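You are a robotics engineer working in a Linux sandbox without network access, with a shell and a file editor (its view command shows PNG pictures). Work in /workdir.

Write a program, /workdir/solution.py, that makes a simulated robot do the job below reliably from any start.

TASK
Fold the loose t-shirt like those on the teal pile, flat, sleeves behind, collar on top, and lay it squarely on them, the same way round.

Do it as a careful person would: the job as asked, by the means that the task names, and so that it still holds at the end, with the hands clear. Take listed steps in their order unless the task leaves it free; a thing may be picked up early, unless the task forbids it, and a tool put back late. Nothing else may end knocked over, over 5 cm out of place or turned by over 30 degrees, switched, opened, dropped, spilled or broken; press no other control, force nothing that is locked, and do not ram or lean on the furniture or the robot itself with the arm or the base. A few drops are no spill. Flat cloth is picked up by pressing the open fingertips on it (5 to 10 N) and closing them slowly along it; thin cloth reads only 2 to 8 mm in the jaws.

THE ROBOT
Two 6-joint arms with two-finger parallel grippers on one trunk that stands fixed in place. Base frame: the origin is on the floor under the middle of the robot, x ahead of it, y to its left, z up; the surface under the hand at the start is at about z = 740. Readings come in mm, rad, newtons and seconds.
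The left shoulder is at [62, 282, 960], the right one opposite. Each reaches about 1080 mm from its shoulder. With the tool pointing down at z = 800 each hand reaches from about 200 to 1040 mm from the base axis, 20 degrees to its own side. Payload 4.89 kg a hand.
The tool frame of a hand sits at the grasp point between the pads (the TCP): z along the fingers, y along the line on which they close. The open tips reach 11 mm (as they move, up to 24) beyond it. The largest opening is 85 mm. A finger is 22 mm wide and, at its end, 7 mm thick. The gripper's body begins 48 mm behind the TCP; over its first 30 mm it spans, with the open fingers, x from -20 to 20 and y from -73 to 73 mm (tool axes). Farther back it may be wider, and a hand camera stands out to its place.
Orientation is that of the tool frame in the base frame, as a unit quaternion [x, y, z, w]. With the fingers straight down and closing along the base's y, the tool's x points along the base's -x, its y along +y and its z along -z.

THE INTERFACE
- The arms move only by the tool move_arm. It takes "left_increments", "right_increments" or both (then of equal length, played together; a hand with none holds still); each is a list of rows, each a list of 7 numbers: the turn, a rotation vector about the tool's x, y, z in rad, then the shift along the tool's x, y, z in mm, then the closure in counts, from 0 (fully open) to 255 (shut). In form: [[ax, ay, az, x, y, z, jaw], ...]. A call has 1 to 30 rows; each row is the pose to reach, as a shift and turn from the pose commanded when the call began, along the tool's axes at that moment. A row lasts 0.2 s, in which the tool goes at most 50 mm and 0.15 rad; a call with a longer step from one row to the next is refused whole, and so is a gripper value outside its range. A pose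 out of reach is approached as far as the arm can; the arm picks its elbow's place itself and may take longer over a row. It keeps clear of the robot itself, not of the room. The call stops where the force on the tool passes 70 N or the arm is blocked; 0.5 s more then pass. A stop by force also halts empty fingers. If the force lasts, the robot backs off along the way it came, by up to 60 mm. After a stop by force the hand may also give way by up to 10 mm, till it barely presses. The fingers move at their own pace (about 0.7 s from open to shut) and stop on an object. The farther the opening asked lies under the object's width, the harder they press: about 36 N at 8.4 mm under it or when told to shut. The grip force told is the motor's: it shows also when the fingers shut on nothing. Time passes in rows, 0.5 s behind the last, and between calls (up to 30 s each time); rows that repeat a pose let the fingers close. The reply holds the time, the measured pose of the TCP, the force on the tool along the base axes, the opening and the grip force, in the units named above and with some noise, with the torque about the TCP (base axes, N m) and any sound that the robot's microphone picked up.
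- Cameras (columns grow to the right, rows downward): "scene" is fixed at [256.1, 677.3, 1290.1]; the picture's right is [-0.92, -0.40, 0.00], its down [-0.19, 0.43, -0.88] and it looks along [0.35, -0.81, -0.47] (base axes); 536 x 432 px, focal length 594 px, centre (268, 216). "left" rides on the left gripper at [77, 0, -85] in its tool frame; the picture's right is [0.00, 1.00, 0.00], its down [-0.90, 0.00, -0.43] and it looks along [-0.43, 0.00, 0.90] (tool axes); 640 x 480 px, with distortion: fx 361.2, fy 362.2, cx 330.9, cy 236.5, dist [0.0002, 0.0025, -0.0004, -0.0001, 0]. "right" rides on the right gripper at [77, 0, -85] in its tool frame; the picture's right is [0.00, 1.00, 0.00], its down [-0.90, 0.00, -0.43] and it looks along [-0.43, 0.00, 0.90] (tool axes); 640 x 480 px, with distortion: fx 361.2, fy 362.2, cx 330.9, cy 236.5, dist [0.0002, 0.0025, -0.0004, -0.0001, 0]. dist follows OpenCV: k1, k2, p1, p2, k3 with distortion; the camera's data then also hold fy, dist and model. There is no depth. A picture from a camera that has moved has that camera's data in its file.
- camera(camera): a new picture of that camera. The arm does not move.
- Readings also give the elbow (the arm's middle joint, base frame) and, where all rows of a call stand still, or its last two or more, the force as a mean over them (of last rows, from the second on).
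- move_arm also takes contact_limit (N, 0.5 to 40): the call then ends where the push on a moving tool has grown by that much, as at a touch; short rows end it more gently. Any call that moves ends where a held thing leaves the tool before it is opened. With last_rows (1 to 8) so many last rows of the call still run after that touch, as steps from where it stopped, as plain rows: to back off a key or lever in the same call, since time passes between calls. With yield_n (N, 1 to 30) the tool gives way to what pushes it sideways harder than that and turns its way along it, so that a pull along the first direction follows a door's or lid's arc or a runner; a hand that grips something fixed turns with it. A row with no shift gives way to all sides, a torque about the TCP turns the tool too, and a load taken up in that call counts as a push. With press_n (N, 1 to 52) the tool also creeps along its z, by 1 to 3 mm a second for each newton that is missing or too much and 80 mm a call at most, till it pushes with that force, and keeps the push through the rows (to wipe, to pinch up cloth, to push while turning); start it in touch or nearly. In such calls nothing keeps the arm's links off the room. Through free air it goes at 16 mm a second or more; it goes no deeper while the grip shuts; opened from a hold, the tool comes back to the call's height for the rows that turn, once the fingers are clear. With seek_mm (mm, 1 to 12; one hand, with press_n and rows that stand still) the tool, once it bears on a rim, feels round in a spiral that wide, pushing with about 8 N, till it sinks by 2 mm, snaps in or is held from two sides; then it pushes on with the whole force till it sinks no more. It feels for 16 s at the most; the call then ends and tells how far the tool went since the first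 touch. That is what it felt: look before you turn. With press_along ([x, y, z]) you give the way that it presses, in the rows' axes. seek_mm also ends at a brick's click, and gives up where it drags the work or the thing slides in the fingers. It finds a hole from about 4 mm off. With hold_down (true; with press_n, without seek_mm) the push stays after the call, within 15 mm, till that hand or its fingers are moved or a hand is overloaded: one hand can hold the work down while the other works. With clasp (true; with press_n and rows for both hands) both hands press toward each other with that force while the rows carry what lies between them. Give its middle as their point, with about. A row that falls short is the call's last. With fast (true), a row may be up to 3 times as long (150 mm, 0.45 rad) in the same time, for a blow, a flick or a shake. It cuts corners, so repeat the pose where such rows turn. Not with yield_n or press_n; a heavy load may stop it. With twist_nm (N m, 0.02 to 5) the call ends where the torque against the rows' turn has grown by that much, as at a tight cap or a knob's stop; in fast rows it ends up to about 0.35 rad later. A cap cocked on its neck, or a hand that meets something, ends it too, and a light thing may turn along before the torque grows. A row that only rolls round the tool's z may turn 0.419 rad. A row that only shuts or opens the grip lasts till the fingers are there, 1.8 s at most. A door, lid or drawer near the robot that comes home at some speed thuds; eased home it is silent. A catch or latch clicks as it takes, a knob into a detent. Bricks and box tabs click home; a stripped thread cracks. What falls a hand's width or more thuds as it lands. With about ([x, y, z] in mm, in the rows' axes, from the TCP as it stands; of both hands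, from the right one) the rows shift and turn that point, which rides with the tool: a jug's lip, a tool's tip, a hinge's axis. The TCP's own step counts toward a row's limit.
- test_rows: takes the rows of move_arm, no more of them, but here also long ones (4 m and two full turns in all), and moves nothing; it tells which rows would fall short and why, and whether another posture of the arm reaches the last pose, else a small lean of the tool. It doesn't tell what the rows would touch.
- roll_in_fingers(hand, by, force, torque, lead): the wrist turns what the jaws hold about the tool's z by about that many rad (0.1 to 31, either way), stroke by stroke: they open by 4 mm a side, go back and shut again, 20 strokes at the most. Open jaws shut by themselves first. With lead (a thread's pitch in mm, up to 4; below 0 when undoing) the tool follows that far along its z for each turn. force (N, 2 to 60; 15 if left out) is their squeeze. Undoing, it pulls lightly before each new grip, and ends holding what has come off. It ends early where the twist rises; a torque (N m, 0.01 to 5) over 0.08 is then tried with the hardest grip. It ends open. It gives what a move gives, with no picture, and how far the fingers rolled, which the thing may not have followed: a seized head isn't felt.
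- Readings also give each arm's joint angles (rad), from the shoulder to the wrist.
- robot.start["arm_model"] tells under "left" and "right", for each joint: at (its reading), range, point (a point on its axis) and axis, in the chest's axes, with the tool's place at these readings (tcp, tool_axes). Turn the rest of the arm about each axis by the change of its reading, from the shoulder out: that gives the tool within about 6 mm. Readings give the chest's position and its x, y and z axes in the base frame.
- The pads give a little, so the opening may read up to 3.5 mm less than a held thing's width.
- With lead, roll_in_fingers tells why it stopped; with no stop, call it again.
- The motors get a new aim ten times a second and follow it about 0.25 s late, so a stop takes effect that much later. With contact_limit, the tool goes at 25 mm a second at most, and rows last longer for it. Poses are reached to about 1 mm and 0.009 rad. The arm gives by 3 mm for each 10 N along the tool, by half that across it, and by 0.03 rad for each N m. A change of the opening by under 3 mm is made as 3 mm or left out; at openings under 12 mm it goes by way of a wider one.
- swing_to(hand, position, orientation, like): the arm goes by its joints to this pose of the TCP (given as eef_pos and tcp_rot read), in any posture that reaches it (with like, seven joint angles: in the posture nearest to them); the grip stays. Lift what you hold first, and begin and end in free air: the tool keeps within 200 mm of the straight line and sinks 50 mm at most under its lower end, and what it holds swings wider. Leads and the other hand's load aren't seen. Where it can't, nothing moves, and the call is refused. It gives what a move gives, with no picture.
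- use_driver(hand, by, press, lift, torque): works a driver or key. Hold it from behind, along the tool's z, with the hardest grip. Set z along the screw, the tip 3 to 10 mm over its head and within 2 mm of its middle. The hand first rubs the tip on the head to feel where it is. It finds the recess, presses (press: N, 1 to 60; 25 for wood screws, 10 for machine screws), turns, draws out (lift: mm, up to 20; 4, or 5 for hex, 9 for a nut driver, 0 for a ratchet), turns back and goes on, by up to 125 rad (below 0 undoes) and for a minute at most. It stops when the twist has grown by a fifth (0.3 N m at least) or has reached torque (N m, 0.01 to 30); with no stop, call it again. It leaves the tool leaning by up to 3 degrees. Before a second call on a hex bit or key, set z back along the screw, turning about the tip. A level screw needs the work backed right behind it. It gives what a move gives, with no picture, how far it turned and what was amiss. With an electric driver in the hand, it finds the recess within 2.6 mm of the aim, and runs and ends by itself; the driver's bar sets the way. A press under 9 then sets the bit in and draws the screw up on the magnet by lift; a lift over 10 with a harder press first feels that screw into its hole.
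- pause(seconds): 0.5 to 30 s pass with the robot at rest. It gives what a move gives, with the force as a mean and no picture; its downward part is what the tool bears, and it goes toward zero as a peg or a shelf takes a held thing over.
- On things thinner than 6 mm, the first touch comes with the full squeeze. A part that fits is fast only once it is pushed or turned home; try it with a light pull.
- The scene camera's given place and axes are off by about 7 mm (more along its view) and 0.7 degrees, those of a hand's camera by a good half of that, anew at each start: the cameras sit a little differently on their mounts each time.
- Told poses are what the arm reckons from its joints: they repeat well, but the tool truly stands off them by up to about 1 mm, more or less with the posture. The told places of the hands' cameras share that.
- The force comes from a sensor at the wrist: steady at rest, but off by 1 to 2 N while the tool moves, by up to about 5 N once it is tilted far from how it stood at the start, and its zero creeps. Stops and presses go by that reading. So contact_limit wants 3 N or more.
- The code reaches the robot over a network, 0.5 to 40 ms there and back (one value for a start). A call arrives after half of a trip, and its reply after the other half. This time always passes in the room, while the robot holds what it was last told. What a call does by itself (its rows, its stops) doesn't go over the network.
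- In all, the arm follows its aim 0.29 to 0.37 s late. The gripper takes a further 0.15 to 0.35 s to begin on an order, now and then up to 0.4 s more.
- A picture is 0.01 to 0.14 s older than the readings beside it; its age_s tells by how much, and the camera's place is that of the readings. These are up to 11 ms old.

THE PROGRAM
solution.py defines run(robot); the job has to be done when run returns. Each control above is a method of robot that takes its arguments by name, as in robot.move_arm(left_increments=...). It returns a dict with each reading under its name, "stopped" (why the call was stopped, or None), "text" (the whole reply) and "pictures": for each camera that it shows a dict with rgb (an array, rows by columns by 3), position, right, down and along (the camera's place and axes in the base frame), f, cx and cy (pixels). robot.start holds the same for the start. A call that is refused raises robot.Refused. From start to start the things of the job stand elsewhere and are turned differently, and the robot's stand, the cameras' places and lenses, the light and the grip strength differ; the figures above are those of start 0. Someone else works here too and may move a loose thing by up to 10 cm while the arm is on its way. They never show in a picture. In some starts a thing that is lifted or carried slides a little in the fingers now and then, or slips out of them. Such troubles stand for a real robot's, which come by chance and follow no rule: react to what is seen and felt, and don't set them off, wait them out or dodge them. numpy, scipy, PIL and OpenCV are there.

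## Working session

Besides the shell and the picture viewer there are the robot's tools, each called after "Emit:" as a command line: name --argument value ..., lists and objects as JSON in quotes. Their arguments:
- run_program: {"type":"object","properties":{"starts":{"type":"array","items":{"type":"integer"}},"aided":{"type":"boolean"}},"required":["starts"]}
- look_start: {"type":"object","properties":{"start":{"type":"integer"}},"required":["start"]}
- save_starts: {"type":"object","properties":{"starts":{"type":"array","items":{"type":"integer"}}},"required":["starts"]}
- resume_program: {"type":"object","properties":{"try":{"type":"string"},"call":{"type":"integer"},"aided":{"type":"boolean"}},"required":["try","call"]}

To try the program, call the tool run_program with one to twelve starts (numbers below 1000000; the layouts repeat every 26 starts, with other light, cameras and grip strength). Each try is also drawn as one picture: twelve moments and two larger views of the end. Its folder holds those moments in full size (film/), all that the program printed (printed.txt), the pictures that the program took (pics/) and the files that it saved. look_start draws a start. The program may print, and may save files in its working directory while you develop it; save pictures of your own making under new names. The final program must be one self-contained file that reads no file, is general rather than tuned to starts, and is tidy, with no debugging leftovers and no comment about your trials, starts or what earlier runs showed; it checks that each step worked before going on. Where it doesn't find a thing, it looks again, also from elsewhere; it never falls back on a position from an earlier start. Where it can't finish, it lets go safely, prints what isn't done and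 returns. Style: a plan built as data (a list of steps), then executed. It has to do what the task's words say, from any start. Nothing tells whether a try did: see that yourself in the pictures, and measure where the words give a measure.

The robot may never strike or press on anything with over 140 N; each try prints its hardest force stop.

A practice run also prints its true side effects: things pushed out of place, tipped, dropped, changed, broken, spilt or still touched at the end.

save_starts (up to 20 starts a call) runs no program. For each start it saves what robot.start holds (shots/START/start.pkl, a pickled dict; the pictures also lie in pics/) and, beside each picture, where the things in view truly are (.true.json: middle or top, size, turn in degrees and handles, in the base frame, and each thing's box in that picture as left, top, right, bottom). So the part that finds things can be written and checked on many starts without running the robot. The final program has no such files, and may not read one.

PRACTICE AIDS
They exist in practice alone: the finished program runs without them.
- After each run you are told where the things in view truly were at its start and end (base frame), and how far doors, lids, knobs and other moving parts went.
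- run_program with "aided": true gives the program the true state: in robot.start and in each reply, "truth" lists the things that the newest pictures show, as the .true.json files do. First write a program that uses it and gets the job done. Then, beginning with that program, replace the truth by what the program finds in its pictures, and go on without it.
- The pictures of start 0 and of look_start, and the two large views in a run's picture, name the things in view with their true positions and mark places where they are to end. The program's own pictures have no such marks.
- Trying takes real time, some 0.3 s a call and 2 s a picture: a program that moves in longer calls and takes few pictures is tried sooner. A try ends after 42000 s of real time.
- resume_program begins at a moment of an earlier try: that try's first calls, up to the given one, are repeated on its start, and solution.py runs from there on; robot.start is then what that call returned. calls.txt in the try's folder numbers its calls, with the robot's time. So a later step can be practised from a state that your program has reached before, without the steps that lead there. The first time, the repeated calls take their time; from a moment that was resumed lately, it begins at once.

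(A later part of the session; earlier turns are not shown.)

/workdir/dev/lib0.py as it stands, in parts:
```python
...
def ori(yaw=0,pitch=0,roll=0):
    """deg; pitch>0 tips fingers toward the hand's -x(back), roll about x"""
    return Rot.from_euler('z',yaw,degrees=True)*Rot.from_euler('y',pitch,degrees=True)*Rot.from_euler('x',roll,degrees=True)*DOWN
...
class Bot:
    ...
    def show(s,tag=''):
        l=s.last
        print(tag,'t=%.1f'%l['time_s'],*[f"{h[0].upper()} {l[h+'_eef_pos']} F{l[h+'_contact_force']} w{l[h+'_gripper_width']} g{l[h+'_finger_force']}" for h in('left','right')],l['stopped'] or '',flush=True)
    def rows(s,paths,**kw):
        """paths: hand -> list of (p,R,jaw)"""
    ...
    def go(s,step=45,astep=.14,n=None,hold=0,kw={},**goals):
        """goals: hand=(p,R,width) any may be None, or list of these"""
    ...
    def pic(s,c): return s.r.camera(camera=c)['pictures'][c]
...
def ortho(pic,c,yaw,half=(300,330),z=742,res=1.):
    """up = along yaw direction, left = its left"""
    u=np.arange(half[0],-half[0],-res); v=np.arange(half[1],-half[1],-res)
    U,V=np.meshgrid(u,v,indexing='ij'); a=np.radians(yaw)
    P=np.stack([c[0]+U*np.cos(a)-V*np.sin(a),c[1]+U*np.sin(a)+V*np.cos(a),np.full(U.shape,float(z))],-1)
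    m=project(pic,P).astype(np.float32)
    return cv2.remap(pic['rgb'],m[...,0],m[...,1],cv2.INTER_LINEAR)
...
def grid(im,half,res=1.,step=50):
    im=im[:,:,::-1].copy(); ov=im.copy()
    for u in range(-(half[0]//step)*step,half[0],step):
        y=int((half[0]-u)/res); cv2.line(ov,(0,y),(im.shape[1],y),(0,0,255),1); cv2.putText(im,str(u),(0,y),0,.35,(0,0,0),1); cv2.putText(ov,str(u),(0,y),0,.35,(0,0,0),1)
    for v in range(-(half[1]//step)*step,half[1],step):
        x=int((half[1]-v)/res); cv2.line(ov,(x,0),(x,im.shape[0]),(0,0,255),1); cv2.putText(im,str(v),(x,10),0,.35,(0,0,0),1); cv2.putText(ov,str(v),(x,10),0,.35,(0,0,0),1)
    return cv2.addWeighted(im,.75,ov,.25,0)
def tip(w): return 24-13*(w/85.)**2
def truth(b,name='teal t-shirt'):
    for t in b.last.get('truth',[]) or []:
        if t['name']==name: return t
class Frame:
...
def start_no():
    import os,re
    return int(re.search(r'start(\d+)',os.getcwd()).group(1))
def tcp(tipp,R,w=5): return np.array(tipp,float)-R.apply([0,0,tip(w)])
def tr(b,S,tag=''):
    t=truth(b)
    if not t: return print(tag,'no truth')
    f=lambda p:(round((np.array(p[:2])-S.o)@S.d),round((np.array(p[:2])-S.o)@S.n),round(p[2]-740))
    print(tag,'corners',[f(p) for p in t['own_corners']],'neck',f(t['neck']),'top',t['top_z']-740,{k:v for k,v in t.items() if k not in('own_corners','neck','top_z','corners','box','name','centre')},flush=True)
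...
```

View /workdir/dev/t.png

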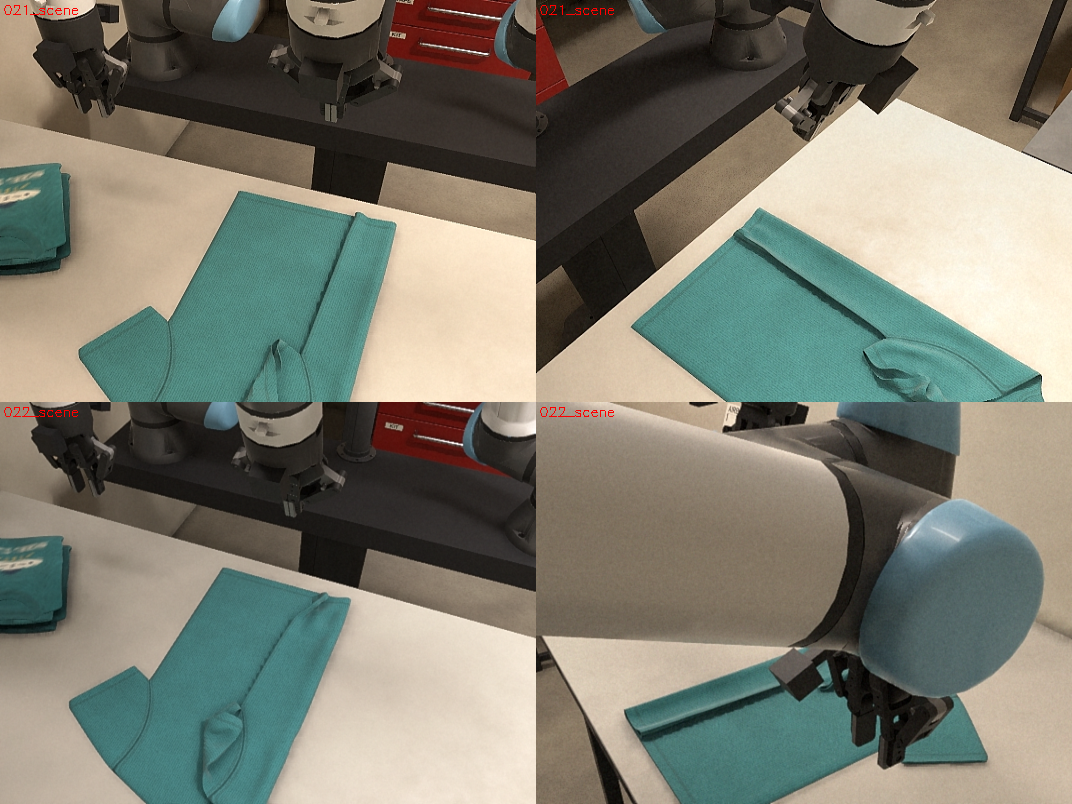

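```bash
cd /workdir; cat >> dev/lib0.py <<'E'
def wrap(a): return (a+180)%360-180
def top(b,S,name,u=250,half=(290,200),hand='left',v=0):
    sg=1 if hand=='left' else -1; o='right' if hand=='left' else 'left'
    b.go(**{hand:(S(u,v+sg*70,330),ori(S.yaw-sg*90),85),o:([480,-sg*400,960],ori(sg*30),None)})
    p=b.pic(hand); cv2.imwrite(name+'.png',grid(ortho(p,S(u,v),S.yaw,half,748),half)); tr(b,S,name)
def fold(b,S,grips,line,tilt=0,zend=18,sweep=0,zs=12,hk=.75,N=12,wo=28,press=6,slack=8,thick=3,zup=60):
    """grips: hand -> (edge point uv, outward normal angle (deg, shirt frame), w, tool yaw (shirt frame), inset); line: (point uv, normal uv toward the flap)"""
    P0,n=map(np.array,line); g={}; info={}
    for h,(e,ang,w,yaw,ins) in grips.items():
        m=np.array([np.cos(np.radians(ang)),np.sin(np.radians(ang))]); o=np.array(e)-m*(3+ins); i=o-m*w
        g[h]=(S(*(o+i)/2),S(*(i+2*m)),ori(S.yaw+yaw),w); info[h]=(i+2*m,m,yaw,wrap(2*(np.degrees(np.arctan2(n[1],n[0]))-ang)))
    b.go(**{h:[(np.r_[b.p[h][:2],max(b.p[h][2],740+zup+24)],None,None),(p+[0,0,zup+24],R,w),([p[0],p[1],740+tip(w)+thick+2],R,w)] for h,(p,q,R,w) in g.items()})
    b.go(**{h:(None,None,None) for h in g},n=3,kw=dict(press_n=press)); b.show('press')
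    b.go(**{h:([q[0],q[1],b.p[h][2]],None,0) for h,(p,q,R,w) in g.items()},n=5,hold=1,kw=dict(press_n=press)); b.show('shut')
    n3=S(*n)-S(0,0); ax=np.cross(n3,[0,0,1]); paths={h:[] for h in g}; out={}
    for h in g:
        i,m,yaw,dy=info[h]; l=(i-P0)@n
        for k in np.arange(1,N+1)/N:
            a=np.pi*k; R=Rot.from_rotvec(ax*np.radians(tilt)*k)*ori(S.yaw+yaw+dy*k)
            uv=i+n*(l*np.cos(a)-l+slack*k); paths[h].append((tcp(S(*uv,2+hk*l*np.sin(a)+(zend-2)*k),R),R,255))
        m2=m-2*(m@n)*n; out[h]=(uv,m2,R)
    b.rows(paths); b.show('over')
    b.go(**{h:(None,None,wo) for h in g})
    if sweep:
        b.go(**{h:[(tcp(S(*(uv+m*5),zs+wo/2*np.sin(np.radians(tilt))),R,wo),None,None),(tcp(S(*(uv+m*sweep),zs+wo/2*np.sin(np.radians(tilt))),R,wo),None,None),(tcp(S(*(uv+m*(sweep+10)),60),R,wo),None,None)] for h,(uv,m,R) in out.items()},step=18)
    else:
        b.go(**{h:(b.p[h]-b.R[h].apply([0,0,40])+[0,0,10],None,None) for h in g},step=25)
    b.show('off')
E
cat > solution.py <<'E'
import sys,os,time
def run(robot):
    exec(open('/workdir/dev/lib0.py').read(),globals())
    b=Bot(robot); S=Frame(truth(b)); V=start_no()%12
    t0=time.time(); print('variant',V,time.ctime())
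    # sleeve: edge point, normal angle, w ; tilt, sweep
    CUFF=((333,248),116); COR=((378,264),100); TOPE=((398,250),60)
    (e,ang),w,tilt,sweep=[(CUFF,20,0,0),(CUFF,20,0,55),(CUFF,28,0,55),(CUFF,20,30,0),(CUFF,20,30,45),(CUFF,28,30,45),
                          (COR,20,0,0),(COR,20,0,55),(COR,28,30,45),(TOPE,20,0,0),(TOPE,24,0,55),(TOPE,24,30,45)][V]
    for sg,hs,hh in((1,'left','right'),(-1,'right','left')):
        fold(b,S,{hs:((e[0],sg*e[1]),sg*ang,w,sg*(ang-90),0),hh:((22,sg*182),sg*90,w,0,0)},((0,sg*103),(0,sg)),tilt=tilt if sg>0 else tilt*.6,sweep=sweep,zs=12 if sg>0 else 16,zend=18 if sg>0 else 22)
        tr(b,S,'side %d'%sg)
        top(b,S,'side%d'%sg,hand=hs); print(time.time()-t0)
    b.pic('scene')
    w2=[24,32][V%2]; tilt2=[0,35,35][V%3]; sw=[45,0,40][V%3]
    fold(b,S,{'left':((476,82),0,w2,-90,0),'right':((476,-82),0,w2,90,0)},((243,0),(1,0)),tilt=tilt2,sweep=sw,zs=18,zend=26,N=18,hk=.7,thick=8,slack=0)
    top(b,S,'half',u=130,half=(180,200)); b.pic('scene'); print(time.time()-t0)
E
```

```text
(no output)
```

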